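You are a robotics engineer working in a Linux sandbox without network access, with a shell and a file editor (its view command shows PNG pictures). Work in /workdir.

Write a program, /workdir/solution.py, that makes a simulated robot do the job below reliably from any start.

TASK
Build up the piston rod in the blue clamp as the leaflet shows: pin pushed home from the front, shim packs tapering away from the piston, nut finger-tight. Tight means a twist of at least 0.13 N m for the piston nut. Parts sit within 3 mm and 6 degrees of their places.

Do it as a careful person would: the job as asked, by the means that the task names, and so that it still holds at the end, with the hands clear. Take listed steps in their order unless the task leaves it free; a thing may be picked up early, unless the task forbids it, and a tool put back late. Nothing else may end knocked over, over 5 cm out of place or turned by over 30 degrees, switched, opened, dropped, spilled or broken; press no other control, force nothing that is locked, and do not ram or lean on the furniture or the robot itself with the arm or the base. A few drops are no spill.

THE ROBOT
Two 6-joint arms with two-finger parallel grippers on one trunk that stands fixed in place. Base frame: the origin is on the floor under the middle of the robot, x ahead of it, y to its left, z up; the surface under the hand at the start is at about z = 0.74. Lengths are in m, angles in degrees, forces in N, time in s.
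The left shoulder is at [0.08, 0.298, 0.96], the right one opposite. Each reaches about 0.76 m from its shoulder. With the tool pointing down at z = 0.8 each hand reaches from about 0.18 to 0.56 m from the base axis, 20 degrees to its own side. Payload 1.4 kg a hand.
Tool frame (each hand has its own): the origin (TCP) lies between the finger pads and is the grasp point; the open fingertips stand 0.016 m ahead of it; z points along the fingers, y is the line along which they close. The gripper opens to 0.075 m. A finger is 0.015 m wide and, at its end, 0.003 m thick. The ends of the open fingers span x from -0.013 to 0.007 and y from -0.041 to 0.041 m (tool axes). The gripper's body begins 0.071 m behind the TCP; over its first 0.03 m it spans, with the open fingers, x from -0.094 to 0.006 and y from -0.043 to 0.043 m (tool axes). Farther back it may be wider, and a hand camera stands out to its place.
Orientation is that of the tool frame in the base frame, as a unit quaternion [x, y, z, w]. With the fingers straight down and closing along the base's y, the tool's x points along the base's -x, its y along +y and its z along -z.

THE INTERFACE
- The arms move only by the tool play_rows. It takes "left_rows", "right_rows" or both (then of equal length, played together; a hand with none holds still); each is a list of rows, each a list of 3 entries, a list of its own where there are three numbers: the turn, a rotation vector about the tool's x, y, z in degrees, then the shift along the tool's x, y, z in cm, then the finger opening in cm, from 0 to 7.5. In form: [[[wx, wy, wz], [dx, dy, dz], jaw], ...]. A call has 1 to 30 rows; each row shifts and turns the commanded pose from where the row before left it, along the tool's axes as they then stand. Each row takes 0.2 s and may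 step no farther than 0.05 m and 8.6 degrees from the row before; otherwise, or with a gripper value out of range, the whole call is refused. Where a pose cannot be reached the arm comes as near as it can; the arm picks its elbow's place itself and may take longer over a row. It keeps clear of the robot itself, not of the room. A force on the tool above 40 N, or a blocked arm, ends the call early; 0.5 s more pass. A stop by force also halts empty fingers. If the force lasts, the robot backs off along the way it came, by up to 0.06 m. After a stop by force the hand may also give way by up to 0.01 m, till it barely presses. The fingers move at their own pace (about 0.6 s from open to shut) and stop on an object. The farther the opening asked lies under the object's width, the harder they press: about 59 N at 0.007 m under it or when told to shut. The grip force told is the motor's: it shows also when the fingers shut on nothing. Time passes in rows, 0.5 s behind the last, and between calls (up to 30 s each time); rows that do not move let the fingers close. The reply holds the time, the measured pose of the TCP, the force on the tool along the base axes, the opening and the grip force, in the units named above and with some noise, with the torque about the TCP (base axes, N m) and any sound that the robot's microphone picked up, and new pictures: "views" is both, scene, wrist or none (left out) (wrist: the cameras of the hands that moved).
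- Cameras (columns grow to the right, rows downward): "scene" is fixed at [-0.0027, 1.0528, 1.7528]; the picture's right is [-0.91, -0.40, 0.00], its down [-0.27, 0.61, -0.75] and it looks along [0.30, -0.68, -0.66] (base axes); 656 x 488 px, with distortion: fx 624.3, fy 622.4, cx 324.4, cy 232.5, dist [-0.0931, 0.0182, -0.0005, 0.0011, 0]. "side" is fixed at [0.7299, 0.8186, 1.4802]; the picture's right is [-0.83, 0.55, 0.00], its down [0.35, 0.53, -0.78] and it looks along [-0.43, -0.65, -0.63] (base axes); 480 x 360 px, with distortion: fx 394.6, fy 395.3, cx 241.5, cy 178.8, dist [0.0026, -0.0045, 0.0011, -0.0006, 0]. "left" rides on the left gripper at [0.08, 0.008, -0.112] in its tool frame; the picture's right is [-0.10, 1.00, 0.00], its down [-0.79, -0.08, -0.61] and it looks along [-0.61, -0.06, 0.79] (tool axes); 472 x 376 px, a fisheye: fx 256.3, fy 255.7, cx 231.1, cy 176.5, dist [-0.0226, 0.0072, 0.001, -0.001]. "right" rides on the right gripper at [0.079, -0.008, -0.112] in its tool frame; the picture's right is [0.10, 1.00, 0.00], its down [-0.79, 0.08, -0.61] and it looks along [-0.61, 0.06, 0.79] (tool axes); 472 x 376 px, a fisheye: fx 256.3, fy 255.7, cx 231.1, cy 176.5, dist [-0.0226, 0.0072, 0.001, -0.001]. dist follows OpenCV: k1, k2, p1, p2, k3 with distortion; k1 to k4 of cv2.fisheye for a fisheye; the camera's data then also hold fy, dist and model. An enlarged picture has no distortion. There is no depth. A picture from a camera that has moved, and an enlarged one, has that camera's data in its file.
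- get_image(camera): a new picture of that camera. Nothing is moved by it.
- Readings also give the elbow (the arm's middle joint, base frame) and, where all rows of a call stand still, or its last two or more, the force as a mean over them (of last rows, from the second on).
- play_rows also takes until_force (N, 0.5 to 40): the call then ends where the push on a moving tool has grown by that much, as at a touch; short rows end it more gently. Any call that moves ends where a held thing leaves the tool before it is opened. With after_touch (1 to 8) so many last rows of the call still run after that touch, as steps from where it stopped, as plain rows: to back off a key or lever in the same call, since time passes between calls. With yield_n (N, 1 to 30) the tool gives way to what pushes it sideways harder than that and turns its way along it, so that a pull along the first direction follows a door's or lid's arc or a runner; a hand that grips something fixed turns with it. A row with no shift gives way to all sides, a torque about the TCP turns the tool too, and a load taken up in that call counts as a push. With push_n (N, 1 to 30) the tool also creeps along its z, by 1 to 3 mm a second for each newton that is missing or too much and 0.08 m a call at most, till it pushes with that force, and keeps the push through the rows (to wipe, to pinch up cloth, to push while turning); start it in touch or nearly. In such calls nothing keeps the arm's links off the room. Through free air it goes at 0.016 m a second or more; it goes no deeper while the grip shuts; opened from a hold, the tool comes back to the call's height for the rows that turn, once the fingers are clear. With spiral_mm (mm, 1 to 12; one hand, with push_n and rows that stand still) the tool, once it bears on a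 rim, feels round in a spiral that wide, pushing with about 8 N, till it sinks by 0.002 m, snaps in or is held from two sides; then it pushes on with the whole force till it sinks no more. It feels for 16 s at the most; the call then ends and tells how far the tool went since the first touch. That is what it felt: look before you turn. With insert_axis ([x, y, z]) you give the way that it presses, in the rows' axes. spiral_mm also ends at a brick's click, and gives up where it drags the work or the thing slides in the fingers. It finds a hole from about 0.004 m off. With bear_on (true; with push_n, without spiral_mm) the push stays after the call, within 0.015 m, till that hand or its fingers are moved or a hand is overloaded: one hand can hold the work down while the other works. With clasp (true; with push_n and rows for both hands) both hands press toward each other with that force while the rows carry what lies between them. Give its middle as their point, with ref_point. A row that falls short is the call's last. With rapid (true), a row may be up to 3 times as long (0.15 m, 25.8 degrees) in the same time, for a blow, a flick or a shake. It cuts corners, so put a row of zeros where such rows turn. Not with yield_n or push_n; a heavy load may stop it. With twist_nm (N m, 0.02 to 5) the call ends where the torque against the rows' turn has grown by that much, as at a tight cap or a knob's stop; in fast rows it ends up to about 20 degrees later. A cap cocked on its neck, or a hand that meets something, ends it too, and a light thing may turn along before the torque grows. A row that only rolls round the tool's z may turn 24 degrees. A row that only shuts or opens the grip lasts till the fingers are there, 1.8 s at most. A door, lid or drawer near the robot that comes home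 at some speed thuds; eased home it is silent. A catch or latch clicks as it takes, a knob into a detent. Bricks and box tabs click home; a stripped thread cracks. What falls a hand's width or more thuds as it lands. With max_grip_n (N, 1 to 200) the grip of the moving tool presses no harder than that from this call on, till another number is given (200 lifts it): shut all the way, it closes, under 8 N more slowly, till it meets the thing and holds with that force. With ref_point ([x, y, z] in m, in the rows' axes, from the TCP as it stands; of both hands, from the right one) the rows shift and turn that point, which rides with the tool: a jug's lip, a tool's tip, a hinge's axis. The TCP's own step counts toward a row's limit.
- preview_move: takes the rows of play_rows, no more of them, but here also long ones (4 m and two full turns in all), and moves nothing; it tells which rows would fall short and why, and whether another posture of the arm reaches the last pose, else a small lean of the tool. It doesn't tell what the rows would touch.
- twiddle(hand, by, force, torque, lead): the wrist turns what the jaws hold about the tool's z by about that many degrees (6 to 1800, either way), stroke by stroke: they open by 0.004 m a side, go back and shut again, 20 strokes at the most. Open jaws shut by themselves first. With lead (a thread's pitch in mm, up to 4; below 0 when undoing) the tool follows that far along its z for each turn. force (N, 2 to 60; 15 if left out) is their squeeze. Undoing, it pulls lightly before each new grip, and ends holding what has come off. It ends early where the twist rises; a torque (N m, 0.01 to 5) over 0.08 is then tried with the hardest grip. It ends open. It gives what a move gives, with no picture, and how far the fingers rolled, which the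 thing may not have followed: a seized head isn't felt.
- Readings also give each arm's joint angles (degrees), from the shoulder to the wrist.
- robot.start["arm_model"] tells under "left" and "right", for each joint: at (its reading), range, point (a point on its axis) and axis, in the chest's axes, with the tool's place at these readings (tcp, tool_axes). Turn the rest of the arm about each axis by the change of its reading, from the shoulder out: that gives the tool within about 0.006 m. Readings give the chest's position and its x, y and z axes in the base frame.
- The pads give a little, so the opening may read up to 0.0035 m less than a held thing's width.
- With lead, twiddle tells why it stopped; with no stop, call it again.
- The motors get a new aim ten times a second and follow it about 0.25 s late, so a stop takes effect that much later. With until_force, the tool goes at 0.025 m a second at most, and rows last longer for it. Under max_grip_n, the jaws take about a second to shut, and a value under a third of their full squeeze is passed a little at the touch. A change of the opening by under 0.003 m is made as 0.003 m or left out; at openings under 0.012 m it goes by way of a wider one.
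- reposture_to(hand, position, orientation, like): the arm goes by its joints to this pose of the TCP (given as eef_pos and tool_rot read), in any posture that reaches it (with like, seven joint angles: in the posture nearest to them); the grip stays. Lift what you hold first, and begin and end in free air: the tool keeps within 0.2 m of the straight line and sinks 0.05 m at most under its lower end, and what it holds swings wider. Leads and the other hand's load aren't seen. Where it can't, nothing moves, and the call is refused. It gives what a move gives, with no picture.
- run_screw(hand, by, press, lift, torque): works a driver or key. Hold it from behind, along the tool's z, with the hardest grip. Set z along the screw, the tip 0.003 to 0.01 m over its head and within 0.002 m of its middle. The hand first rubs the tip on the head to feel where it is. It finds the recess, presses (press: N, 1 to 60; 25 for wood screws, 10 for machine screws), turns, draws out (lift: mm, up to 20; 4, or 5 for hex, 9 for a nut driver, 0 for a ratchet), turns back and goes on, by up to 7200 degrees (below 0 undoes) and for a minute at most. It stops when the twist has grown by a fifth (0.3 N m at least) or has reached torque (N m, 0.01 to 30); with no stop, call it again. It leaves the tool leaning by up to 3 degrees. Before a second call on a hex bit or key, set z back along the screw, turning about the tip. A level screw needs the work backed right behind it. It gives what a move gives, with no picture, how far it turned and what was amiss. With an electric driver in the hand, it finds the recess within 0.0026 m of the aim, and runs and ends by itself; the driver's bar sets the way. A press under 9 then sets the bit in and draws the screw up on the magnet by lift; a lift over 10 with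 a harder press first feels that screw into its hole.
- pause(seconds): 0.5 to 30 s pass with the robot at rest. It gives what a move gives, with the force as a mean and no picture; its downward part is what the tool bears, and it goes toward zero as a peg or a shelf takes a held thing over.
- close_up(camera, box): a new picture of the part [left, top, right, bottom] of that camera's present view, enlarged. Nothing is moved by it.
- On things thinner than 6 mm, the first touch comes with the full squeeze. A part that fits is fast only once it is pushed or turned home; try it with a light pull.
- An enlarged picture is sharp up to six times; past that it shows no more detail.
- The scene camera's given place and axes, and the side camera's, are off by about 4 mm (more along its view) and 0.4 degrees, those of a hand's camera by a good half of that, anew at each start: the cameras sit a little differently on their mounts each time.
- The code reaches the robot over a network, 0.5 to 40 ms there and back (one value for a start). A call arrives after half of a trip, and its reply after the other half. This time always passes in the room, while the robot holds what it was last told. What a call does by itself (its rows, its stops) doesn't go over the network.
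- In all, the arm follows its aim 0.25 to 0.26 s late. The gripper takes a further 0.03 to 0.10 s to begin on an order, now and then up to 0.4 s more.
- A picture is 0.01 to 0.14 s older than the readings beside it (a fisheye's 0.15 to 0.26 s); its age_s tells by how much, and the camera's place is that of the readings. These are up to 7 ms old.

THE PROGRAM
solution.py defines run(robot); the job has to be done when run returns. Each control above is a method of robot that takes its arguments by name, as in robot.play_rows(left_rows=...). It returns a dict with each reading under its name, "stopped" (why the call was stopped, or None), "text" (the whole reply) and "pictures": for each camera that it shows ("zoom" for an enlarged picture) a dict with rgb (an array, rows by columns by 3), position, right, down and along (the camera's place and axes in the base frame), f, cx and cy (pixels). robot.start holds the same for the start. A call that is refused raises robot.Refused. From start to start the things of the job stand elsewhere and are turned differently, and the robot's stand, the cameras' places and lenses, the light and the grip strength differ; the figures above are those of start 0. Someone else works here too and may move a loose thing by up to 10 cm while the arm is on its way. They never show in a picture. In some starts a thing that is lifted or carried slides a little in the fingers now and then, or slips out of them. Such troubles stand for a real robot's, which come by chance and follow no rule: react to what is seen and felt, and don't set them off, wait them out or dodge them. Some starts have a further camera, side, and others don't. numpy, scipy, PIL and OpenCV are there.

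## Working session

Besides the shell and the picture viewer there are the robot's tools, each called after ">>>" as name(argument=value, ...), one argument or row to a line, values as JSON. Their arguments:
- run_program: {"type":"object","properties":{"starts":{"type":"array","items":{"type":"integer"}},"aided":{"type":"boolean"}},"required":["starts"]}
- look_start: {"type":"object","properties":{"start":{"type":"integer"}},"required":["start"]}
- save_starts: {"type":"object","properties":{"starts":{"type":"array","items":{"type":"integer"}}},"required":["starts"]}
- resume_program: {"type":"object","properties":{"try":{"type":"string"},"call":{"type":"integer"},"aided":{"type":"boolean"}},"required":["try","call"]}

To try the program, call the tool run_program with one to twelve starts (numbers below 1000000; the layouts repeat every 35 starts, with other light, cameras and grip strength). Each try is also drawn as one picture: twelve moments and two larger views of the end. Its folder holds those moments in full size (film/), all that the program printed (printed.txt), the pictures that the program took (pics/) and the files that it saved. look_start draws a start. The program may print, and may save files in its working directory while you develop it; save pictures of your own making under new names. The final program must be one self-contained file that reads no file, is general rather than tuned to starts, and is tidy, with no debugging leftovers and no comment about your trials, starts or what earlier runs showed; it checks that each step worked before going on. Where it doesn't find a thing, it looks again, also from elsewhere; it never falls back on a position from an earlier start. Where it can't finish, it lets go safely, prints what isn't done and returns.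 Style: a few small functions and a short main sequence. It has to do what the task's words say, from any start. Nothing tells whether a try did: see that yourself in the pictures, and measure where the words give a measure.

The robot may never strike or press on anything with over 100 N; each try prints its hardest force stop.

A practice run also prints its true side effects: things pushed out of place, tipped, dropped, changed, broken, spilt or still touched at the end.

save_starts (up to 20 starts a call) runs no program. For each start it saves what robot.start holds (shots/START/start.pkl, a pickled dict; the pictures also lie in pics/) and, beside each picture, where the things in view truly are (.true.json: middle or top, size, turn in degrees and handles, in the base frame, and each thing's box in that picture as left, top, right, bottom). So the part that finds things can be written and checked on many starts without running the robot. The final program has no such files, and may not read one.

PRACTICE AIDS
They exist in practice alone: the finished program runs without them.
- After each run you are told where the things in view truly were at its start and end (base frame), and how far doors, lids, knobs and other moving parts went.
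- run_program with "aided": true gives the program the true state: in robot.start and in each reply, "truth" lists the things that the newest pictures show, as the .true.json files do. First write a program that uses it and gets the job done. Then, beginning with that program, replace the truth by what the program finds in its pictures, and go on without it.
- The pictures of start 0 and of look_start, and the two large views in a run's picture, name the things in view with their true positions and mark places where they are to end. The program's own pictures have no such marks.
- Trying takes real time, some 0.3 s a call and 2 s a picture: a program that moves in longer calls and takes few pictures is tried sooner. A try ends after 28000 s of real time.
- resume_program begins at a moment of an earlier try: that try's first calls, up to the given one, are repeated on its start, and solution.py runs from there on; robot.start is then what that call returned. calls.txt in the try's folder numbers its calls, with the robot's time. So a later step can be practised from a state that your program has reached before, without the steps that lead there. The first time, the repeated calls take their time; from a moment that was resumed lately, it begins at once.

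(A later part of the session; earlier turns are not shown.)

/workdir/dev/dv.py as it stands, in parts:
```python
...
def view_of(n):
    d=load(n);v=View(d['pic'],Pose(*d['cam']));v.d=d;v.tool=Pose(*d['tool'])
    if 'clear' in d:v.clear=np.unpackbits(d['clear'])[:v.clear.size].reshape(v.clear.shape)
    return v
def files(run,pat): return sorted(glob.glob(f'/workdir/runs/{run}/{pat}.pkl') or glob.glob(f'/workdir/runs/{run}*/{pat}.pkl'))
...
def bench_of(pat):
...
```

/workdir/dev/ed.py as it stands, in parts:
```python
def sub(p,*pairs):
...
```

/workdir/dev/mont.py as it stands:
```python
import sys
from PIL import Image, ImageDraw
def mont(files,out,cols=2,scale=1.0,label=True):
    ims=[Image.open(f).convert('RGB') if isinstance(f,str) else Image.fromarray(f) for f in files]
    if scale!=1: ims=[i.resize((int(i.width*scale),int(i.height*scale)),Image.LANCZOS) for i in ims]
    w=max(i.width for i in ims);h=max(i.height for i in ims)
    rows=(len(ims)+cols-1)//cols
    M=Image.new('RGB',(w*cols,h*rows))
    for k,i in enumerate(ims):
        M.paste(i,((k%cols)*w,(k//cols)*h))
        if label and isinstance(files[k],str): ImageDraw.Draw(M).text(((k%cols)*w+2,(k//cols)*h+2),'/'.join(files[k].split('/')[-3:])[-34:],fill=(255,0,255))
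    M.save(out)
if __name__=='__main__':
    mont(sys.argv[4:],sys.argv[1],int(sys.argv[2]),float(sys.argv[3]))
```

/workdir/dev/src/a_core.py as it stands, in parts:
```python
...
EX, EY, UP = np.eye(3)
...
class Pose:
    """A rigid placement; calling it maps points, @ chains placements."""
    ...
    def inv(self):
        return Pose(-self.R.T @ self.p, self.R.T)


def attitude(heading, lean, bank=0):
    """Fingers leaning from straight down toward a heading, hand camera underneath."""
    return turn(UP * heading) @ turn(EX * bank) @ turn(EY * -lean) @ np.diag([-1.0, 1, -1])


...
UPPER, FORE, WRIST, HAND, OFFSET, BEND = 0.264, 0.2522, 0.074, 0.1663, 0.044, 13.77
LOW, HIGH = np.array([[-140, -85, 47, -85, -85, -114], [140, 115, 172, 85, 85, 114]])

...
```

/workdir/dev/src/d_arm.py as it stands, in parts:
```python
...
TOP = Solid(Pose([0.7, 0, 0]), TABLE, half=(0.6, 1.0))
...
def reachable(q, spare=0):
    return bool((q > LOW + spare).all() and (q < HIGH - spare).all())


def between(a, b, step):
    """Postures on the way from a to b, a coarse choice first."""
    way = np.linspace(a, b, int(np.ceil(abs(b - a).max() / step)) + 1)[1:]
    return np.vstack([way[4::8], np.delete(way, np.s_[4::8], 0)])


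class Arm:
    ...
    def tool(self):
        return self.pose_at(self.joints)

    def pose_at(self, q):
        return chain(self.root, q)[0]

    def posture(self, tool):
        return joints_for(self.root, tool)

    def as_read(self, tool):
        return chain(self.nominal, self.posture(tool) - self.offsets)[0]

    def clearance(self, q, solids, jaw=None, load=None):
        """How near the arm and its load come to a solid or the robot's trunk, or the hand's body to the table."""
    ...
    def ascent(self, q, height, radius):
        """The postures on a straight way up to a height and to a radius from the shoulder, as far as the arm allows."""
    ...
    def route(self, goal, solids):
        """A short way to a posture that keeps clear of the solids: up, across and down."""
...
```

```bash
cd /workdir/dev; cat > t_route.py <<'E'
from dv import *
b=bench_of('040_start16/state_seek415.pk');arm=b.arms[0];part=b.loose[0];print(part.name)
v=view_of(files('040_start16','047*_sight')[-1]);tool=v.tool+UP*.032
part.pose=Pose([.7207,.353,.745]);arm.read=arm.as_read(tool);arm.part=part;arm.held=v.tool.inv@part.pose;arm.width=.027;arm.jaw=0
b.arms[1].read=b.arms[1].as_read(Pose([0.22,-.42,1.03],attitude(-30,20)))
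goal=Pose([0.5362,0.0856,0.9951+.02],attitude(-24,45))
solids=b.solids(part)+[TOP];q=arm.joints;print(q,arm.posture(goal),arm.clearance(q,solids),arm.clearance(arm.posture(goal),solids))
for h in (0,.83,.88,.95,1.03,1.08):
  for r in (None,.42):
    up=arm.ascent(q,h,r);print(h,r,len(up),arm.pose_at(up[-1]).p,up[-1].round(),[round(min(arm.clearance(x,solids) for x in between(a,c,2)),3) for a,c in zip(up,up[1:])], round(min(arm.clearance(x,solids) for x in between(up[-1],arm.posture(goal),2)),3))
try:print(arm.route(arm.posture(goal),solids))
except Trouble as t:print(t)
E
python3 t_route.py
```

```text
spring collar
[ 4.656  75.1623 37.6833 22.3844 -0.1071  0.2338] [-24.5157  24.9845  75.4775  34.5392   0.3647  -0.3647] 0.015445714855444326 0.021836544032709182
0 None 2 [0.701  0.3535 0.7885] [ 5. 67. 54. 14. -0.  0.] [np.float64(-0.016)] 0.01
0 0.42 5 [0.4795 0.3355 0.7885] [  5.  27. 132. -24.  -0.   0.] [np.float64(-0.024), np.float64(0.021), np.float64(0.006), np.float64(0.006)] 0.003
0.83 None 2 [0.701  0.3535 0.83  ] [ 5. 64. 51. 21. -0.  0.] [np.float64(-0.011)] 0.012
0.83 0.42 5 [0.4795 0.3355 0.83  ] [  5.  19. 130. -14.  -0.   0.] [np.float64(-0.023), np.float64(0.038), np.float64(0.034), np.float64(0.039)] 0.006
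0.88 None 3 [0.6811 0.3519 0.88  ] [ 5. 54. 57. 24. -0.  0.] [np.float64(-0.011), np.float64(0.039)] 0.014
0.88 0.42 5 [0.4795 0.3355 0.88  ] [  5.  11. 126.  -2.  -0.   0.] [np.float64(-0.022), np.float64(0.056), np.float64(0.105), np.float64(0.128)] 0.009
0.95 None 4 [0.6611 0.3503 0.95  ] [ 5. 47. 55. 33. -0.  0.] [np.float64(-0.012), np.float64(0.039), np.float64(0.06)] 0.018
0.95 0.42 5 [0.4795 0.3355 0.95  ] [  5.   5. 116.  14.  -0.   0.] [np.float64(-0.02), np.float64(0.081), np.float64(0.143), np.float64(0.147)] 0.017
1.03 None 5 [0.6212 0.3471 1.03  ] [ 5. 37. 53. 45. -0.  0.] [np.float64(-0.013), np.float64(0.044), np.float64(0.071), np.float64(0.094)] 0.022
1.03 0.42 6 [0.4795 0.3355 1.03  ] [  5.   2. 100.  33.  -0.   0.] [np.float64(-0.018), np.float64(0.069), np.float64(0.118), np.float64(0.167), np.float64(0.161)] 0.022
1.08 None 6 [0.5814 0.3438 1.08  ] [ 5. 29. 54. 52. -0.  0.] [np.float64(-0.013), np.float64(0.047), np.float64(0.076), np.float64(0.104), np.float64(0.131)] 0.022
1.08 0.42 6 [0.4795 0.3355 1.08  ] [ 5.  3. 88. 44. -0.  0.] [np.float64(-0.017), np.float64(0.069), np.float64(0.118), np.float64(0.168), np.float64(0.16)] 0.022
no clear way for the left arm
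```

```bash
cd /workdir; for d in runs/039_start*; do echo "## $d $(grep -E '^END' $d/log.txt)"; grep -B1 -E '^(TROUBLE|FAILED|CRASH)' $d/log.txt | grep -E '^(TROUBLE|FAILED|CRASH)' | sed -E 's/ real=[0-9]+ cpu=[0-9]+//' | while read l; do n=$(grep -n -F "$l" $d/log.txt | head -1 | cut -d: -f1); p=$(head -$n $d/log.txt | grep '^==' | tail -1 | sed -E 's/ #.*//'); echo "  $p: $l"; done; done
```

```text
## runs/039_start33 END #1171 t=1244 real=2860 cpu=103
## runs/039_start34 END #1147 t=1196 real=2453 cpu=116
  == seal head 0: TROUBLE it is no longer where it was #391 t=404
## runs/039_start35 END #1629 t=2259 real=4019 cpu=619
  == seal head 0: TROUBLE it slipped out of the fingers #465 t=497
  == seal head 1: TROUBLE it was not found #648 t=927
  == seal head 2: TROUBLE it slipped out of the fingers #846 t=1369
  == spring 0: TROUBLE it is no longer where it was #1054 t=1615
## runs/039_start36 END #1070 t=1173 real=2328 cpu=126
  == bump rubber 0: TROUBLE it is no longer where it was #277 t=320
## runs/039_start37 END #1272 t=1367 real=2843 cpu=157
  == end cover 0: TROUBLE the grip missed it #359 t=385
## runs/039_start38 END #1072 t=1120 real=2490 cpu=97
## runs/039_start39 END #1457 t=1908 real=2652 cpu=519
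  == seal head 0: TROUBLE it slipped out of the fingers #410 t=452
  == seal head 1: TROUBLE it slipped out of the fingers #524 t=707
  == spring 0: TROUBLE it slipped out of the fingers #771 t=1013
  == spring 1: TROUBLE it lies out of reach #826 t=1107
  == spring 2: TROUBLE it lies out of reach #880 t=1199
  == spring 3: TROUBLE it lies out of reach #934 t=1293
  == spring 4: TROUBLE it lies out of reach #988 t=1389
  == spring 5: TROUBLE it slipped out of the fingers #1062 t=1511
  == spring 5: FAILED spring: it slipped out of the fingers #1062 t=1511
## runs/039_start40 END #1082 t=1202 real=2559 cpu=162
## runs/039_start41 END #489 t=752 real=1230 cpu=362
  == rod 0: TROUBLE it sits askew in the fingers #173 t=243
  == rod 1: TROUBLE it is no longer where it was #237 t=346
  == rod 2: TROUBLE it is no longer where it was #288 t=426
  == rod 3: TROUBLE it is no longer where it was #339 t=506
  == rod 4: TROUBLE it is no longer where it was #390 t=588
  == rod 5: TROUBLE it is no longer where it was #488 t=749
  == rod 5: FAILED rod: it is no longer where it was #488 t=749
## runs/039_start42 END #1119 t=1189 real=2346 cpu=118
  == seal head 0: TROUBLE it is no longer where it was #400 t=432
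## runs/039_start43 END #1106 t=1208 real=2486 cpu=118
  == bump rubber 0: TROUBLE it is no longer where it was #295 t=336
## runs/039_start44 END #1046 t=1093 real=2431 cpu=100
```

```bash
cd /workdir; cat dev/src/b_see.py dev/src/c_shapes.py
```

```text
# ------------------------------------------------------------------ vision

def camera_pose(picture):
    u, _, v = np.linalg.svd(np.array([picture["right"], picture["down"], picture["along"]]).T)
    return Pose(picture["position"], u @ v)


class View:
    """A picture with its lens and the place that it was taken from."""

    def __init__(self, picture, pose=None):
        self.lens, self.rgb, self.pose = picture, picture["rgb"], pose or camera_pose(picture)
        self.soft = cv2.GaussianBlur(np.sqrt(self.rgb.astype(np.float32) + 4), (0, 0), 0.9)
        self.clear = np.pad(np.ones(np.array(self.rgb.shape[:2]) - 8, np.uint8), 4)

    def project(self, points):
        lens, c = self.lens, self.pose.inv(points)
        xy = c[..., :2] / np.maximum(c[..., 2:], 1e-3)
        r, k = norm(xy, axis=-1, keepdims=True) + 1e-9, lens.get("dist")
        if lens.get("model") == "fisheye":
            t = np.arctan(r)
            xy = xy * t * np.polyval([*k[::-1], 1], t * t) / r
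        elif k is not None:
            xy = xy * np.polyval([k[1], k[0], 1], np.minimum(r, 1) ** 2)
        return xy * [lens["f"], lens.get("fy", lens["f"])] + [lens["cx"], lens["cy"]]

    def on_plane(self, pixel, z):
        """Where a pixel of an enlarged picture meets a level plane."""
        ray = self.pose.R @ [pixel[0] - self.lens["cx"], pixel[1] - self.lens["cy"], self.lens["f"]]
        return self.pose.p + ray * (z - self.pose.p[2]) / ray[2]

    def hide(self, corners):
        """Notes that a convex thing is in the way."""
        if len(corners):
            hull = cv2.convexHull(self.project(corners).astype(np.int32))
            cv2.polylines(cv2.fillConvexPoly(self.clear, hull, 0), [hull], True, 0, 7)

    def inside(self, pixels):
        return sample(self.clear, pixels) > 0

    def colours(self, points):
        return sample(self.rgb, self.project(points)).astype(np.float32)


def sample(image, pixels):
    grid = pixels.reshape(-1, pixels.shape[-2], 2).astype(np.float32)
    values = cv2.remap(image, grid, None, cv2.INTER_LINEAR, borderMode=cv2.BORDER_REPLICATE)
    return values.reshape(*pixels.shape[:-1], *image.shape[2:])


# Outlines are arrays of rows [point, tangent].

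def line(a, b, n=10):
    a, b = np.array(a, float), np.array(b, float)
    return np.hstack([a + (b - a) * np.linspace(0.08, 0.92, n)[:, None], np.tile(unit(b - a), (n, 1))])


def circle(centre, radius, n=32, axes=(EX, EY)):
    a = (np.arange(n)[:, None] + 0.5) * 2 * np.pi / n
    return np.hstack([centre + radius * (np.cos(a) * axes[0] + np.sin(a) * axes[1]),
                      np.cos(a) * axes[1] - np.sin(a) * axes[0]])


def polygon(corners, z, n=10):
    return np.vstack([line(level(a, z), level(b, z), n) for a, b in zip(corners, np.roll(corners, 1, 0))])


def oblong(a, b):
    return np.array([[a, b], [-a, b], [-a, -b], [a, -b]])


def prism(corners, low, high, eye, n=10):
    """The visible edges of an upright prism with anticlockwise corners."""
    ahead = np.roll(corners, -1, 0)
    seen = ((ahead - corners)[:, ::-1] * [1, -1] * (eye[:2] - corners)).sum(1) > 0
    edges = [polygon(corners, high, n)]
    edges += [line(level(a, low), level(b, low), n) for a, b in zip(corners[seen], ahead[seen])]
    edges += [line(level(a, low), level(a, high), n) for a in corners[seen | np.roll(seen, 1)]]
    return np.vstack(edges)


def turned(*profile, sides=48):
    """The corners of a solid that is turned about z, from pairs of diameter and height in mm."""
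    return np.vstack([circle(UP * z / 1000, d / 2000, sides)[:, :3] for d, z in profile])


def puck(diameter, low, high, bevel=0.6, sides=48):
    inner = diameter - 2 * bevel
    return turned((inner, low), (diameter, low + bevel), (diameter, high - bevel), (inner, high), sides=sides)


def silhouette(pieces, eye, step=0.0008):
    """The outline of convex pieces taken together, each given by its corners."""
    axes = np.linalg.svd([np.vstack(pieces).mean(0) - eye])[2]

    def flat(points):
        seen = (points - eye) @ axes.T
        return (seen[:, 1:] / seen[:, :1] * norm(eye)).astype(np.float32)

    loops = [piece[cv2.convexHull(flat(piece), returnPoints=False)[:, 0]] for piece in pieces]
    outlines = []
    for loop in loops:
        closed = np.vstack([loop, loop[:1]])
        run = np.r_[0, np.cumsum(norm(np.diff(flat(closed), axis=0), axis=1))]
        marks = np.arange(step / 2, run[-1], step)
        points = np.array([np.interp(marks, run, axis) for axis in closed.T]).T
        others = [flat(other) for other in loops if other is not loop]
        free = [all(cv2.pointPolygonTest(other, spot, False) < 0 for other in others) for spot in flat(points).tolist()]
        outlines.append(np.hstack([points, unit(np.diff(closed, axis=0))[np.searchsorted(run, marks) - 1]])[free])
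    return np.vstack(outlines)


def near_arcs(rims, eye):
    """The near halves of circles about z, from pairs of diameter and height in mm."""
    arcs = np.vstack([circle(UP * z / 1000, d / 2000, int(2 * d)) for d, z in rims])
    return arcs[unit(arcs[:, :2]) @ unit(eye[:2]) > 0.1]


def wire(path, radius, eye):
    """The outline of a round wire that runs along a path."""
    along, sight = unit(np.gradient(path, axis=0)), unit(path - eye)
    aside = unit(np.cross(along, sight)) * radius
    outline = np.vstack([np.hstack([path + aside, along]), np.hstack([path - aside, along])])
    rays, gaps = unit(outline[:, :3] - eye), path - outline[:, None, :3]
    depth = np.einsum("ijk,ik->ij", gaps, rays)
    return outline[~((depth < 0.001) & ((gaps ** 2).sum(2) - depth ** 2 < (0.93 * radius) ** 2)).any(1)]


def unhidden(outline, eye, corner, opposite):
    """The part of an outline that a box does not hide."""
    start, way = outline[:, :3], eye - outline[:, :3] + 1e-12
    a, b = (np.array(corner) + 4e-4 - start) / way, (np.array(opposite) - 4e-4 - start) / way
    return outline[np.maximum(np.minimum(a, b).max(1), 0) > np.maximum(a, b).min(1)]


def traced(view, shape, pose):
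    """The points of a shape's outline, their pixels and their normals in the picture."""
    outline = shape(pose.inv(view.pose.p))
    points = pose(outline[:, :3])
    pixels = view.project(points)
    normals = unit(view.project(points + 1e-4 * outline[:, 3:] @ pose.R.T) - pixels + 1e-9)[:, ::-1] * [1, -1]
    keep = view.inside(pixels)
    return points[keep], pixels[keep], normals[keep]


def rarity(normals):
    """Weights that give the few edges of one direction as much say as the many of another."""
    weights = (normals @ np.linalg.inv(normals.T @ normals / len(normals) + 0.03 * np.eye(2)) * normals).sum(1)
    return weights / weights.mean()


def contrast(view, pixels, normals):
    return norm(sample(view.soft, pixels + normals) - sample(view.soft, pixels - normals), axis=-1)


def slants(image, blur):
    """The direction of the edges at each pixel, as cosine and sine of twice its angle."""
    gy, gx = np.gradient(image, axis=(0, 1))
    slant = cv2.GaussianBlur(np.stack([gx * gx - gy * gy, 2 * gx * gy, gx * gx + gy * gy], 2).sum(3), (0, 0), blur)
    return slant[..., :2] / (slant[..., 2:] + 0.008 / blur)


def search(view, shape, poses, reach):
    """Of these poses, shifted across the view by up to reach, the one that lies best on edges."""
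    scale = view.lens["f"] / view.pose.inv(poses[len(poses) // 2].p)[2]
    step = max(1.2, reach * scale / 18)
    shifts = np.mgrid[-18:19, -18:19].reshape(2, -1).T * step
    shifts = shifts[norm(shifts, axis=1) <= reach * scale]
    slant, best = slants(view.soft, step / 2.5), (-np.inf, poses[0])
    for pose in poses:
        points, pixels, normals = traced(view, shape, pose)
        if len(points) >= 12:
            (x, y), found = (normals * np.sqrt(rarity(normals))[:, None]).T, sample(slant, pixels + shifts[:, None])
            scores = (found[..., 0] @ (x * x - y * y) + found[..., 1] @ (2 * x * y)) / len(points)
            if scores.max() > best[0]:
                across = shifts[scores.argmax()] * view.pose.inv(points.mean(0))[2] / view.lens["f"]
                best = scores.max(), pose + view.pose.R[:, :2] @ across
    return best[1]


def fit(view, shape, pose, spread, reach=5.0, prior=None):
    """Moves a shape onto the picture's edges. spread is the doubt about its turn (degrees) and
    its place (m) along its own axes. Gives the pose and the share of the outline that was met."""
    prior, share, stiff = prior or pose, 0.0, np.diag(1.0 / np.square(spread))
    for window in np.geomspace(reach, 1.6, 7):
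        points, pixels, normals = traced(view, shape, pose)
        if len(points) < 12:
            return pose, 0.0
        steps = np.arange(-np.ceil(window) - 2, np.ceil(window) + 2.1, 0.5)
        edge = contrast(view, pixels[:, None] + steps[:, None] * normals[:, None], normals[:, None] * 0.7)
        left, middle, right = edge[:, :-2], edge[:, 1:-1], edge[:, 2:]
        merit = (middle > left) * (middle >= right) * np.sqrt(middle) * np.exp(-0.5 * (steps[1:-1] / window) ** 2)
        at = np.arange(len(points)), merit.argmax(1)
        gap = steps[1:-1][at[1]] + 0.25 * (left - right)[at] / np.minimum((left - 2 * middle + right)[at], -1e-6)
        trust, weight = np.clip((middle[at] - 0.12) / 0.4, 0, 1) * (merit[at] > 0), rarity(normals)
        moves = [np.cross(axis, points - pose.p) * np.pi / 180 for axis in pose.R.T] + list(pose.R.T)
        J = np.array([((view.project(points + 1e-5 * m) - pixels) * normals).sum(1) * 1e5 for m in moves]).T
        home, x = prior.inv @ pose, np.zeros(6)
        for _ in range(5):
            weighted = J.T * (weight * trust / (1 + ((gap - J @ x) / (0.4 * window)) ** 2) ** 2)
            x = np.linalg.solve(weighted @ J + stiff, weighted @ gap - stiff @ np.r_[turn_of(home.R), home.p])
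        pose = pose @ Pose(x[3:], turn(x[:3]))
        share = np.mean(weight * (trust > 0.3) * (abs(gap - J @ x) < 1.3))
    return pose, share


def locate(view, shape, guess, spread, angles=(0,), axis=UP):
    """Finds a shape near a guess, whose doubt is spread, trying it at some angles about an axis of its own.
    Gives its pose and the share of its outline that was met."""
    toward = unit(guess.p - view.pose.p)
    deep = 2.5 * norm(toward @ guess.R * spread[3:])
    pose = search(view, shape, [Pose(guess.p + toward * step, guess.R @ turn(axis * angle)) for angle in angles
                                for step in np.linspace(-deep, deep, 2 * int(deep / 0.005) + 3)], 2.5 * max(spread[3:]))
    prior = Pose(guess.p, pose.R)
    pose = fit(view, shape, pose, spread, 4, prior)[0]
    pose = search(view, shape, [Pose(pose.p + toward * step, turn(view.pose.R[:, 0] * nod) @ pose.R)
                                for step in np.linspace(-0.009, 0.009, 13) for nod in (-1.2, 0, 1.2)], 0.0015)
    return fit(view, shape, pose, spread, 2.5, prior)


def blob(mask):
    """The middle and the area of a mask's largest patch."""
    count, _, stats, middles = cv2.connectedComponentsWithStats(mask.astype(np.uint8))
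    k = 1 + stats[1:, 4].argmax() if count > 1 else 0
    return middles[k], stats[k, 4] * (count > 1)


def is_blue(rgb):
    r, g, b = np.moveaxis(rgb.astype(float), -1, 0)
    return (b > 1.55 * r + 6) & (b > 1.3 * g + 4)


def unlikeness(rgb, colour):
    """How far colours lie from a given one; 1 is about what lighting accounts for."""
    r, g, b = np.moveaxis(np.log((rgb + 10.0) / (np.array(colour) + 10.0)), -1, 0)
    tint = 0.1 + 0.12 * np.ptp(np.log(colour))
    return np.sqrt(((r + g + b) / 1.1) ** 2 + ((r - g) / tint) ** 2 + ((b - g) / tint) ** 2)


# ------------------------------------------------------------------ shapes

BLOCK, POCKET = np.array([0.022, 0.028, 0.060]), np.array([0.0105, 0.0125])
PIN_HEIGHT = 0.046


def clamp_shape(eye):
    """The clamp, from the middle of its foot; the pin goes in along x."""
    edges = [circle(level(bolt, 0.011), 0.00745, 16) for bolt in oblong(0.039, 0.059)]
    edges += [prism(oblong(0.05, 0.07), 0, 0.0095, eye), prism(oblong(*BLOCK[:2] - 2e-4), 0.01, BLOCK[2], eye),
              polygon(oblong(*POCKET), BLOCK[2], 6), circle([-BLOCK[0], 0, PIN_HEIGHT], 0.0049, 12, (EY, UP))]
    return unhidden(np.vstack(edges), eye, BLOCK * [-1, -1, 0], BLOCK)


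def see_clamp(view, guess):
    """The clamp's pose in an enlarged picture, or None."""
    middle, area = blob(is_blue(view.rgb))
    if area < 500:
        return None
    guess = guess + (view.on_plane(middle, TABLE + 0.04) - guess(UP * 0.04))
    toward, pivot = unit(guess.p - view.pose.p), Pose(UP * 0.04)
    tries = [guess @ pivot @ Pose(guess.R.T @ toward * far, turn(guess.R.T @ toward * roll)) @ pivot.inv
             for far in np.linspace(-0.036, 0.036, 7) for roll in (-5, -2.5, 0, 2.5, 5)]
    pose = search(view, clamp_shape, tries, 0.006)
    for reach in (9, 4):
        pose, share = fit(view, clamp_shape, pose, [5] * 3 + [0.02] * 3, reach)
    return pose if share > 0.55 else None


def fingers_shape(width):
    """The outline of both fingertips in the tool's frame."""
    tip = [[-0.0187, 0, -0.001], [-0.003, 0, 0.016], [0.007, 0, 0.016], [0.007, 0.0025, 0.016], [0.007, 0.006, -0.002]]
    ends = [(np.array(tip) + EY * width / 2) * [1, side, 1] for side in (1, -1)]
    outline = np.vstack([line(a, b, 8) for end in ends for a, b in zip(end, end[1:])])
    return lambda eye: outline


SEAT, SHOULDER, TIP, POCKET_DEPTH = 0.035, 0.159, 0.203, 0.026
EYE, KNOB, PIN_LENGTH = np.array([0.010, 0.012, 0.028]), 0.030, 0.048
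PIN = [piece[:, [2, 0, 1]] for piece in (puck(22, -30, 0, 2.2), turned((9.5, 0), (9.5, 44.8), (5.3, 48)))]


def eye_shape(eye, length=0.055):
    """The rod's lower end, from the middle of its foot; the cross hole lies along x."""
    neck = silhouette([puck(20.2, 28, 33.8, 0.3), turned((14, 34), (14, 158))], eye, 0.0025)
    hole = circle([np.sign(eye[0]) * EYE[0], 0, 0.012], 0.0053, 12, (EY, UP))
    block = unhidden(prism(oblong(*EYE[:2]), 0, EYE[2], eye), eye, EYE * [-1, -1, 0], EYE)
    block = unhidden(block, eye, [-0.0085, -0.0085, 0], [0.0085, 0.0085, SEAT + 0.01])
    return np.vstack([block, hole, neck[(neck[:, 2] < length) & (neck[:, 2] > 0.029)]])


def stand_shape(eye):
    """The rod's lower end in the socket of its stand."""
    rod, socket = eye_shape(eye), np.array([0.0150, 0.0164, 0.0171])
    return np.vstack([unhidden(rod, eye, socket * [-1, -1, -1], socket), prism(oblong(*socket[:2]), -0.0017, socket[2], eye)])


def tip_shape(covered):
    """The rod's upper end, from its tip, as far as it stands out of what is built up."""
    pieces = [turned((14, -100), (14, -44.8), (12.4, -44)), turned((10, -44), (10, -14)),
              turned((9.7, -14), (9.7, -1), (7.8, 0))]

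    def shape(eye):
        outline = silhouette(pieces, eye, 0.001)
        return outline[outline[:, 2] > max(covered + 0.004, 0.145) - TIP]
    return shape


def pin_shape(eye):
    """The pin, from the front of its knob; it points along x."""
    return np.vstack([silhouette(PIN, eye), circle(EX * -KNOB, 0.0088, 24, (EY, UP))])
```

```bash
cd /workdir/dev; cat ed.py; python3 - <<'E'
from ed import sub
sub('d_arm.py',("LOW, HIGH = np.array([[-140, -85, 47, -85, -85, -114], [140, 115, 172, 85, 85, 114]])","LOW, HIGH = np.array([[-140, -85, 25, -85, -85, -114], [140, 115, 172, 85, 85, 114]])\nSTRETCHED = 47"),
("    return bool((q > LOW + spare).all() and (q < HIGH - spare).all())","    return bool((q > LOW + spare).all() and (q < HIGH - spare).all() and q[2] > STRETCHED + spare)"))
E
python3 t_route.py | tail -1 | cut -c1-300; grep -n "LOW" src/*.py | cut -c1-140; cd ..; F='^ (mark|hover|slid left|narrow|cal|in hand|grip)|^cal|^tips|dropped near|DROP at|injected'; grep -v -E "$F" runs/040_start15/log.txt | sed -n '8,22p' | cut -c1-170;  grep -v -E "$F" runs/040_start19/log.txt | grep -A28 '== spring 1' | cut -c1-170
```

```text
def sub(p,*pairs):
    s=open('/workdir/dev/src/'+p).read()
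    for a,b in pairs:
        if isinstance(a,tuple):
            i=s.index(a[0]);j=s.index(a[1],i) if a[1] else len(s);s=s[:i]+b+s[j:]
        else:
            assert s.count(a)==1,(p,a,s.count(a));s=s.replace(a,b)
    open('/workdir/dev/src/'+p,'w').write(s)
no clear way for the left arm
src/a_core.py:80:LOW, HIGH = np.array([[-140, -85, 47, -85, -85, -114], [140, 115, 172, 85, 85, 114]])
src/d_arm.py:45:    return bool((q > LOW + spare).all() and (q < HIGH - spare).all())
src/d_arm.py:123:        for q in np.clip(np.array(path) - self.offsets, LOW, HIGH):
src/d_arm.py:221:                return [np.clip(self.posture(tool + way * share), LOW, HIGH) for share in shares]
DONE rod #157 t=187 real=378 cpu=57
== pin 0 #157 t=187 real=378 cpu=57
 plan left lean 19 19 [  2.  18. 132.  11.  -2.   5.] [-47.  15. 131.  21.  14. -45.] [0.3781 0.3034 0.7856] [0.277  0.0823 0.8014]
 sight [-2.4  0.9 -0.3][-0.1  0.1 -0.4] 0.84 col 1.4
 sight [-0.7 -0.3 -0.5][-0.   0.1 -0. ] 0.75 col 3.1
TROUBLE it slipped out of the fingers #170 t=202 real=400 cpu=60
== pin 1 #170 t=202 real=400 cpu=60
survey #218 t=244 real=470 cpu=82 missing [] {'spring': [0.347, 0.163, 0.74]}
 truth [0.365, 0.185, 0.751] 53 [0.736, 0.766]
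STASH seek218 #218 t=244 real=470 cpu=82
  look right 0.24 35 0
  look left 0.24 35 25
 seek w 0.86 [0.331  0.1843 0.75  ] 2 score 0.80 (array([0.3516, 0.1878, 0.7512]), 'tilt 90') #225 t=283 real=514 cpu=95
TROUBLE it lies out of reach #226 t=296 real=528 cpu=100
== pin 2 #226 t=296 real=528 cpu=100
== spring 1 #624 t=850 real=1215 cpu=255
survey #672 t=894 real=1275 cpu=273 missing [] {}
 truth [0.283, 0.087, 0.751] 90 [0.738, 0.764]
STASH seek672 #672 t=894 real=1275 cpu=273
  look right 0.24 35 0
  look left 0.24 35 25
 seek w 0.66 [0.2998 0.0854 0.75  ] 2 score 0.45 (array([0.2967, 0.0897, 0.7517]), 'tilt 89') #679 t=924 real=1342 cpu=299
  look right 0.24 35 50
  look left 0.24 35 -75
 seek w 0.00 [0.2375 0.129  0.753 ] 2 score 0.16 (array([0.2318, 0.1272, 0.8258]), 'tilt 17') #687 t=969 real=1395 cpu=318
  look left 0.24 35 0
  look left 0.32 35 -50
 seek w 0.27 [0.532  0.3282 0.75  ] 2 score 0.18 (array([0.502 , 0.3306, 0.8245]), 'tilt 44') #693 t=997 real=1437 cpu=340
  look left 0.24 35 0
  look left 0.24 35 -50
 seek w 0.21 [0.52   0.4643 0.75  ] 2 score 0.19 (array([0.5108, 0.4604, 0.7616]), 'tilt 51') #699 t=1026 real=1479 cpu=363
  look left 0.24 35 0
  look left 0.24 35 50
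 seek w 0.18 [0.4412 0.4918 0.75  ] 2 score 0.03 (array([0.4337, 0.4866, 0.7582]), 'tilt 47') #705 t=1056 real=1533 cpu=387
  look left 0.24 35 0
  look right 0.24 35 0
 seek w 0.17 [0.3573 0.1345 0.75  ] 2 score 0.40 (array([0.3132, 0.1533, 0.8216]), 'tilt 63') #712 t=1094 real=1582 cpu=410
survey #760 t=1168 real=1676 cpu=438 missing ['small silver shims'] {}
 truth [0.283, 0.087, 0.751] 90 [0.738, 0.764]
STASH seek760 #760 t=1168 real=1676 cpu=438
  look right 0.24 35 0
  look left 0.24 35 25
 seek w 0.66 [0.2998 0.0854 0.75  ] 2 score 0.39 (array([0.3062, 0.1006, 0.7516]), 'tilt 89') #767 t=1208 real=1730 cpu=463
  look left 0.24 35 0Traceback (most recent call last):
  File "<stdin>", line 2, in <module>
  File "/workdir/dev/ed.py", line 7, in sub
    assert s.count(a)==1,(p,a,s.count(a));s=s.replace(a,b)
           ^^^^^^^^^^^^^
AssertionError: ('d_arm.py', 'LOW, HIGH = np.array([[-140, -85, 47, -85, -85, -114], [140, 115, 172, 85, 85, 114]])', 0)
```

```bash
cd /workdir/dev; python3 - <<'E'
from ed import sub
sub('a_core.py',("LOW, HIGH = np.array([[-140, -85, 47, -85, -85, -114], [140, 115, 172, 85, 85, 114]])","LOW, HIGH = np.array([[-140, -85, 25, -85, -85, -114], [140, 115, 172, 85, 85, 114]])\nSTRETCHED = 47"))
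sub('d_arm.py',("    return bool((q > LOW + spare).all() and (q < HIGH - spare).all())","    return bool((q > LOW + spare).all() and (q < HIGH - spare).all() and q[2] > STRETCHED + spare)"))
E
python3 t_route.py | tail -1 | cut -c1-100; cd ..; cat dev/jm.py; ls runs/040_start19/067[5-9]* runs/040_start15/022[0-5]*; cd dev; python3 jm.py a.jpg 4 .7 040_start19 '067[5-9]_near' '076[2-7]_near'; python3 jm.py b.jpg 2 .8 040_start15 '022[0-5]_near'
```

```text
((np.float64(4.656392864995423), np.float64(62.89889054167605), np.float64(49.67915941563942), np.fl
# python3 jm.py out cols scale run pattern...   (montage of fit overlays, upright)
from dv import *
fs=sorted({f for p in sys.argv[5:] for f in glob.glob(f'/workdir/runs/{sys.argv[4]}*/{p}.pkl')})
ims=[]
for f in fs:
    j=f[:-4]+'.jpg'
    im=np.array(Image.open(j)) if glob.glob(j) else (255*(load(f)['pic']['rgb']/255)**.8).astype(np.uint8)
    im=im[::-1,::-1].copy();im[:34,-210:]=im[:34,-210:][::-1,::-1].copy();cv2.putText(im,f.split('/')[-1][:-4],(4,462),0,.8,(255,0,255),2);ims.append(im)
mont(ims,'/workdir/tmp/'+sys.argv[1],int(sys.argv[2]),float(sys.argv[3]))
runs/040_start15/0221_near.jpg
runs/040_start15/0221_near.pkl
runs/040_start15/0225_near.jpg
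runs/040_start15/0225_near.pkl
runs/040_start19/0675_near.jpg
runs/040_start19/0675_near.pkl
runs/040_start19/0679_near.jpg
runs/040_start19/0679_near.pkl
```

View /workdir/tmp/a.jpg

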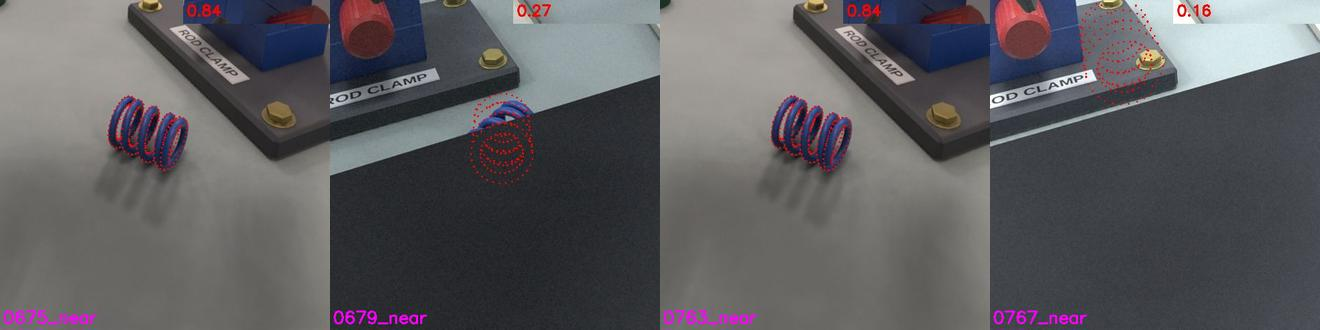

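View /workdir/tmp/b.jpg

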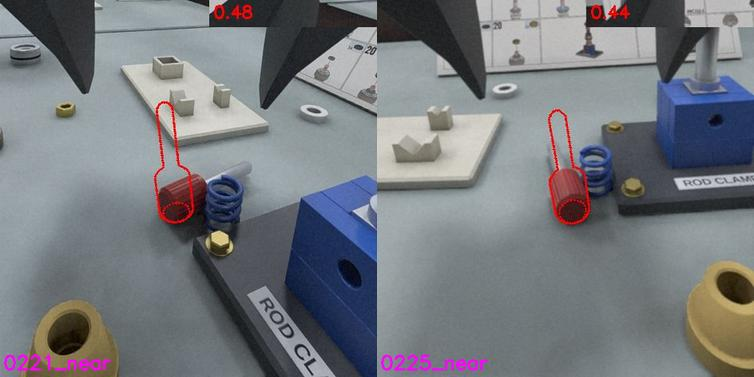

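```bash
cd /workdir; F='^ (mark|hover|slid left|narrow|cal)|^cal|^tips|DROP at|injected|  look|STASH'; grep -v -E "$F" runs/040_start10/log.txt | grep -A60 '== small blue shims 1' | sed -E 's/ real=[0-9]+ cpu=[0-9]+//; s/array//' | cut -c1-150; echo; grep -v -E "$F" runs/040_start15/log.txt | grep -A70 '== small silver shims 1' | sed -E 's/ real=[0-9]+ cpu=[0-9]+//; s/array//' | cut -c1-150 | head -56; grep "dropped near" runs/040_start5/log.txt runs/040_start10/log.txt; grep -A1 "== seal head 0" runs/040_start5/log.txt;  grep -A1 "== bump rubber 0" runs/040_start10/log.txt
```

```text
== small blue shims 1 #817 t=1520
survey #865 t=1564 missing [] {}
 seek w 0.74 [ 0.6025 -0.26    0.75  ] 2 score 0.95 (([ 0.6026, -0.2519,  0.7477]), 'tilt 0') #871 t=1591
 move right lean 45 45 [ -2.  52.  88.   6.  31. -37.] [ 35.  25. 150. -41.  -3.   3.] [ 0.5983 -0.2561  0.7649] [ 0.3548 -0.1061  0.7583]
 sight [0.2 0.9 0.2][-0.2  0.1  0. ] 0.93 col 0.6
 sight [ 0.1  0.9 -0.4][ 0.1 -0.   1.4] 0.78 col 1.1
 grip #890 err [-1.7  1.4 -1.7] rot [ 0.6 -2.1  0.6] F [-0.2  0.1  1.4] w 0.0 0.1
 sight [1.1 2.5 1.4][-0.9 -0.1 -2.8] 0.46 col 3.1
 grip #906 err [ 0.7  0.7 -2.4] rot [-0.1 -3.1  0.2] F [0.5 0.1 3.8] w 0.0 12.8
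 sight [ 1.9 -1.   3.1][-0.3  3.1  1. ] 0.46 col 3.3
 grip #924 err [ 3.7  2.  -1.9] rot [ 0.3 -2.   0.2] F [0.8 0.4 2.5] w 0.0 11.1
TROUBLE the grip missed it #926 t=1655
== small blue shims 2 #926 t=1655
survey #974 t=1698 missing [] {'bump washer': [0.602, -0.225, 0.762]}
 seek w 0.62 [ 0.5881 -0.2619  0.75  ] 2 score 0.95 (([ 0.5906, -0.2608,  0.7472]), 'tilt 1') #980 t=1728
 move right lean 30 30 [ -0.  58.  70.  34.  24. -50.] [ 34.  25. 135. -10.  -2.   4.] [ 0.5886 -0.2637  0.7657] [ 0.357  -0.1049  0.7596]
 sight [0.4 1.4 0.4][0.  0.  0.7] 0.92 col 0.6
 sight [ 0.1  0.7 -0.4][0.  0.2 0.3] 0.77 col 0.9
 grip #996 err [ 0.2  1.7 -2. ] rot [ 0.9 -1.2  0. ] F [-1.6  0.4  3.7] w 0.0221 21.2
 down #1010 err [ 2.5  0.8 -0.8] rot [ 0.6 -1.1 -0. ] F [-0.3 -0.9 -0.3] w 0.0221 20.6
 plan left lean 50 50 [-53.  43. 116. -29.  -0.  -0.] [-28.  37.  64.  29.  -0.   0.] [ 0.3543 -0.0987  0.7578] [0.5767 0.0277 0.9948]
 sight [8.7 6.5 1.3][-0.2 -0.7  2.3] 0.98 col 0.7
 sight [ 0.3  0.4 -0.6][-0.1 -0.1  1.7] 0.93 col 1.6
 grip #1033 err [-0.1 -1.8 -2.1] rot [-2.2 -1.5 -0.7] F [-1.   1.7  1.9] w 0.0211 22.6
  !#1035 play_rows {} STOP stopped in row 1 (left hand): the held thing left the tool; the commanded pose is now the measured one []
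TROUBLE it slipped out of the fingers #1035 t=1801
== small blue shims 3 #1035 t=1801
survey #1083 t=1845 missing ['bump washer'] {}
 seek w 0.58 [ 0.3358 -0.05    0.75  ] 2 score 0.99 (([ 0.3371, -0.0553,  0.7445]), 'tilt 1') #1090 t=1877
 plan left lean 50 50 [-52.  36. 131. -37.  -0.  -0.] [-28.  37.  64.  29.  -0.   0.] [ 0.3329 -0.05    0.7612] [0.5767 0.0277 0.9946]
 sight [-1.8  4.  -3.7][-3.2  1.9 -0.2] 0.13 col 3.2
TROUBLE it is no longer where it was #1094 t=1891
FAILED small blue shims: it is no longer where it was #1094 t=1891
END #1095 t=1894

== small silver shims 1 #946 t=1302
survey #994 t=1346 missing [] {}
 seek w 0.54 [0.1824 0.3114 0.75  ] 2 score 0.25 (([0.1658, 0.3085, 0.8109]), 'tilt 71') #1001 t=1377
 seek w 0.00 [ 0.4159 -0.2346  0.7609] 2 score 0.71 (([ 0.4263, -0.2174,  0.7487]), 'tilt 1') #1008 t=1396
 seek w 0.54 [0.3633 0.1849 0.75  ] 2 score 0.44 (([0.3764, 0.1877, 0.7485]), 'tilt 48') #1016 t=1420
 seek w 0.46 [0.3909 0.3042 0.75  ] 2 score 0.31 (([0.3353, 0.3091, 0.8193]), 'tilt 72') #1023 t=1437
 seek w 0.39 [ 0.3573 -0.2787  0.75  ] 2 score 0.31 (([ 0.363 , -0.2781,  0.7555]), 'tilt 73') #1030 t=1457
 seek w 0.38 [0.4508 0.4079 0.75  ] 2 score 0.40 (([0.4269, 0.4011, 0.7658]), 'tilt 71') #1037 t=1471
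 move right lean -0 0 [ 16.  45.  93.  42.   0. -36.] [-17.  44.  96.  40.   0.  -2.] [ 0.4275 -0.2159  0.7675] [ 0.4019 -0.4005  0.76  ]
 sight [-3.   2.6  0.3][ 0.1 -0.2  0.1] 0.66 col 0.8
 sight [0.3 1.4 1. ][-0.6 -0.4 -0.2] 0.7 col 2.2
 grip #1066 err [-1.6  1.5 -4.7] rot [ 0.  -0.8 -0.2] F [-0.4 -0.2  3.8] w 0.0201 21.2
 down #1079 err [ 1.3 -0.4  1.1] rot [ 0.2 -0.  -0.2] F [-0.8  0.1  1.3] w 0.0201 21.4
 plan right lean 45 45 [-20.  26. 149. -39.   9. -10.] [50. 17. 91. 27. -0. -0.] [ 0.3938 -0.3992  0.7583] [0.3676 0.0773 0.9952]
 sight [ 3.2 -0.2 -0.6][-1.4 -0.1 -1.1] 0.94 col 0.7
 sight [-0.3  1.5 -0.4][-0.2 -0.3  0.5] 1.0 col 0.7
 grip #1096 err [ 3.6 -2.8 -2. ] rot [-1.5 -2.3 -0.3] F [-0.9  0.   2.3] w 0.0194 19.9
 in hand [-0.2 -0.  -0.4][ 0.5 -0.3 -0. ] 0.98
 in hand [-0.1  0.   0. ][ 0. -0. -0.] 0.99
  !#1116 play_rows {} STOP stopped in row 1 (right hand): the held thing left the tool; the commanded pose is now the measured one []
TROUBLE it slipped out of the fingers #1116 t=1558
== small silver shims 2 #1116 t=1558
survey #1164 t=1602 missing [] {}
 seek w 0.52 [0.3628 0.1915 0.75  ] 2 score 0.31 (([0.3552, 0.1823, 0.766 ]), 'tilt 67') #1171 t=1635
 seek w 0.00 [ 0.4028 -0.3989  0.74  ] 2 score 0.02 (([ 0.4038, -0.396 ,  0.7698]), 'tilt 90') #1177 t=1648
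 seek w 0.46 [0.3909 0.3042 0.75  ] 2 score 0.27 (([0.3798, 0.3075, 0.7637]), 'tilt 66') #1184 t=1661
 seek w 0.45 [0.1824 0.309  0.75  ] 2 score 0.25 (([0.1623, 0.3001, 0.8127]), 'tilt 89') #1192 t=1680
 seek w 0.45 [ 0.3573 -0.2775  0.75  ] 2 score 0.28 (([ 0.3619, -0.2794,  0.7553]), 'tilt 63') #1199 t=1700
 seek w 0.40 [0.4496 0.4079 0.75  ] 2 score 0.39 (([0.4289, 0.4025, 0.7629]), 'tilt 73') #1206 t=1714
survey #1254 t=1768 missing [] {}
 seek w 0.52 [0.3628 0.1915 0.75  ] 2 score 0.58 (([0.338 , 0.1732, 0.7778]), 'tilt 65') #1261 t=1811
 seek w 0.46 [0.3909 0.3042 0.75  ] 2 score 0.25 (([0.3801, 0.3072, 0.7641]), 'tilt 68') #1268 t=1828
 seek w 0.45 [0.1824 0.309  0.75  ] 2 score 0.25 (([0.1627, 0.3109, 0.7998]), 'tilt 17') #1276 t=1848
 seek w 0.45 [ 0.3573 -0.2775  0.75  ] 2 score 0.34 (([ 0.3608, -0.2776,  0.756 ]), 'tilt 68') #1283 t=1869
 seek w 0.40 [0.4496 0.4079 0.75  ] 2 score 0.44 (([0.4273, 0.4019, 0.7646]), 'tilt 71') #1290 t=1883
 seek w 0.38 [0.4575 0.4276 0.75  ] 2 score 0.23 (([0.4404, 0.4243, 0.7538]), 'tilt 90') #1296 t=1894
 move left lean 52 -15 [ -4.  17. 148.  -7. -48.  61.] [41. 67. 57. 71. -1. -3.] [0.3361 0.1799 0.7858] [0.3633 0.5533 0.751 ]
 sight [  9.   -7.3 -18.2][ 0.8 -2.  -2.8] 0.43 col 5.4
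TROUBLE it is no longer where it was #1300 t=1909
== small silver shims 3 #1300 t=1909
survey #1348 t=1954 missing [] {}
 seek w 0.54 [0.3633 0.1837 0.75  ] 2 score 0.51 (([0.3541, 0.1785, 0.7484]), 'tilt 47') #1354 t=1979
 seek w 0.48 [0.1812 0.3114 0.75  ] 2 score 0.27 (([0.1628, 0.3132, 0.7988]), 'tilt 20') #1362 t=2000
 seek w 0.44 [ 0.3561 -0.2775  0.75  ] 2 score 0.26 (([ 0.361 , -0.2789,  0.7542]), 'tilt 69') #1369 t=2020
 seek w 0.43 [0.3909 0.3042 0.75  ] 2 score 0.28 (([0.3796, 0.3074, 0.7644]), 'tilt 67') #1376 t=2035
 seek w 0.37 [0.4508 0.4079 0.75  ] 2 score 0.43 (([0.4253, 0.4028, 0.7676]), 'tilt 71') #1382 t=2044
 seek w 0.35 [0.4575 0.4276 0.75  ] 2 score 0.36 (([0.4728, 0.4189, 0.7477]), 'tilt 41') #1388 t=2055
survey #1436 t=2108 missing [] {}
 seek w 0.54 [0.3633 0.1837 0.75  ] 2 score 0.46 (([0.3711, 0.1746, 0.7487]), 'tilt 50') #1443 t=2148
 seek w 0.48 [0.1812 0.3114 0.75  ] 2 score 0.29 (([0.1653, 0.3084, 0.8073]), 'tilt 0') #1450 t=2164
 seek w 0.44 [ 0.3561 -0.2775  0.75  ] 2 score 0.32 (([ 0.3629, -0.2781,  0.7554]), 'tilt 73') #1457 t=2184
 seek w 0.43 [0.3909 0.3042 0.75  ] 2 score 0.29 (([0.3849, 0.3027, 0.7669]), 'tilt 25') #1464 t=2197
 seek w 0.37 [0.4508 0.4079 0.75  ] 2 score 0.39 (([0.4276, 0.4032, 0.7641]), 'tilt 71') #1470 t=2207
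 seek w 0.35 [0.4575 0.4276 0.75  ] 2 score 0.37 (([0.4753, 0.4184, 0.7476]), 'tilt 41') #1476 t=2217
 seat [ 1.1 -0.5  0.6][-0.2  0.4  0.2] 0.52
TROUBLE it was not found #1480 t=2227
runs/040_start5/log.txt: dropped near [0.2876, 0.0105, 0.8549]
runs/040_start5/log.txt: dropped near [0.4281, -0.0213, 1.0242]
runs/040_start10/log.txt: dropped near [0.4588, 0.0965, 1.0333]
runs/040_start10/log.txt: dropped near [0.6096, -0.1499, 0.9194]
== seal head 0 #312 t=389 real=619 cpu=96
 plan right lean 45 45 [ 67.  56.  83.  -1.  16. -17.] [37. 11. 98. 26. -0. -0.] [0.2426 0.243  0.7598] [ 0.4227 -0.0244  0.9968]
== bump rubber 0 #259 t=275 real=482 cpu=58
 plan left lean 50 50 [-28.  30. 145. -45.   0.   0.] [-28.  37.  63.  30.  -0.   0.] [0.4001 0.1185 0.7608] [0.5767 0.0277 0.9978]
```

```bash
cd /workdir; for f in runs/03[5-9]_start*/log.txt runs/040_start*/log.txt; do grep -B3 -E '^  !#.*left the tool' $f | grep -v -E '^--' | awk -v f=$f '/left the tool/{ if ($0 !~ /injected/) print substr(f,6,12), substr($0,1,48), "| prev:", substr(p,1,40)} {p=$0}'; done; cd dev;  python3 jm.py a.jpg 4 .7 040_start15 '11[01]?_*' '147[7-9]_*' '1480*'; python3 jm.py b.jpg 4 .7 040_start10 '08[89]?_*' '09[0-2]?_*' '109?_*' 
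```

```text
035_start11/   !#849 play_rows {} STOP stopped in row 4 (left | prev:  grip #845 err [ 0.2 -0.5 -0.2] rot [ 0.
035_start12/   !#335 play_rows {} STOP stopped in row 5 (righ | prev:  grip #331 err [-0.7 -0.4 -0.9] rot [-0.
035_start19/   !#620 play_rows {} STOP stopped in row 12 (lef | prev:  grip #616 err [-0.8 -0.1 -1. ] rot [0.1
035_start19/   !#1143 play_rows {} STOP stopped in row 7 (lef | prev:  grip #1139 err [0.  0.2 0.7] rot [-0.4 
035_start23/   !#1181 play_rows {} STOP stopped in row 9 (rig | prev:  grip #1176 err [ 0.2 -0.1 -1.4] rot [ 0
036_start2/l   !#536 play_rows {} STOP stopped in row 1 (righ | prev:  grip #534 err [-0.6  0.4 -1.6] rot [ 0.
036_start28/   !#910 play_rows {} STOP stopped in row 1 (righ | prev:  grip #908 err [-1.5 -0.3 -1.2] rot [-0.
036_start6/l   !#625 play_rows {} STOP stopped in row 1 (righ | prev:  grip #623 err [-1.9 -0.2 -1.6] rot [-0.
038_start3/l   !#624 play_rows {} STOP stopped in row 7 (left | prev:  grip #619 err [-0.   0.3 -0.5] rot [-0.
038_start3/l   !#936 play_rows {} STOP stopped in row 4 (righ | prev:  grip #932 err [ 2.3 -0.2 -1.1] rot [-0.
038_start3/l   !#1404 play_rows {} STOP stopped in row 1 (rig | prev:  grip #1400 err [  1.8   0.7 -13.9] rot 
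039_start35/   !#465 play_rows {} STOP stopped in row 3 (left | prev:  grip #460 err [-1.1 -0.1  1.1] rot [0. 
039_start35/   !#846 play_rows {} STOP stopped in row 1 (left | prev:  grip #841 err [-1.5  0.3 -0.1] rot [0.1
039_start39/   !#410 play_rows {} STOP stopped in row 6 (righ | prev:  grip #405 err [-0.9 -0.3 -0.7] rot [-0.
039_start39/   !#524 play_rows {} STOP stopped in row 4 (righ | prev:  grip #520 err [-0.1 -0.1 -0.8] rot [0.4
039_start39/   !#771 play_rows {} STOP stopped in row 5 (righ | prev:  grip #767 err [-0.   0.4  0.2] rot [-0.
039_start39/   !#1062 play_rows {} STOP stopped in row 9 (lef | prev:  grip #1055 err [-1.6  0.7  0.8] rot [-0
040_start10/   !#1035 play_rows {} STOP stopped in row 1 (lef | prev:  grip #1033 err [-0.1 -1.8 -2.1] rot [-2
040_start15/   !#1116 play_rows {} STOP stopped in row 1 (rig | prev:  hover #1115 err [ 0.1 -0.1  1.2] rot [ 
```

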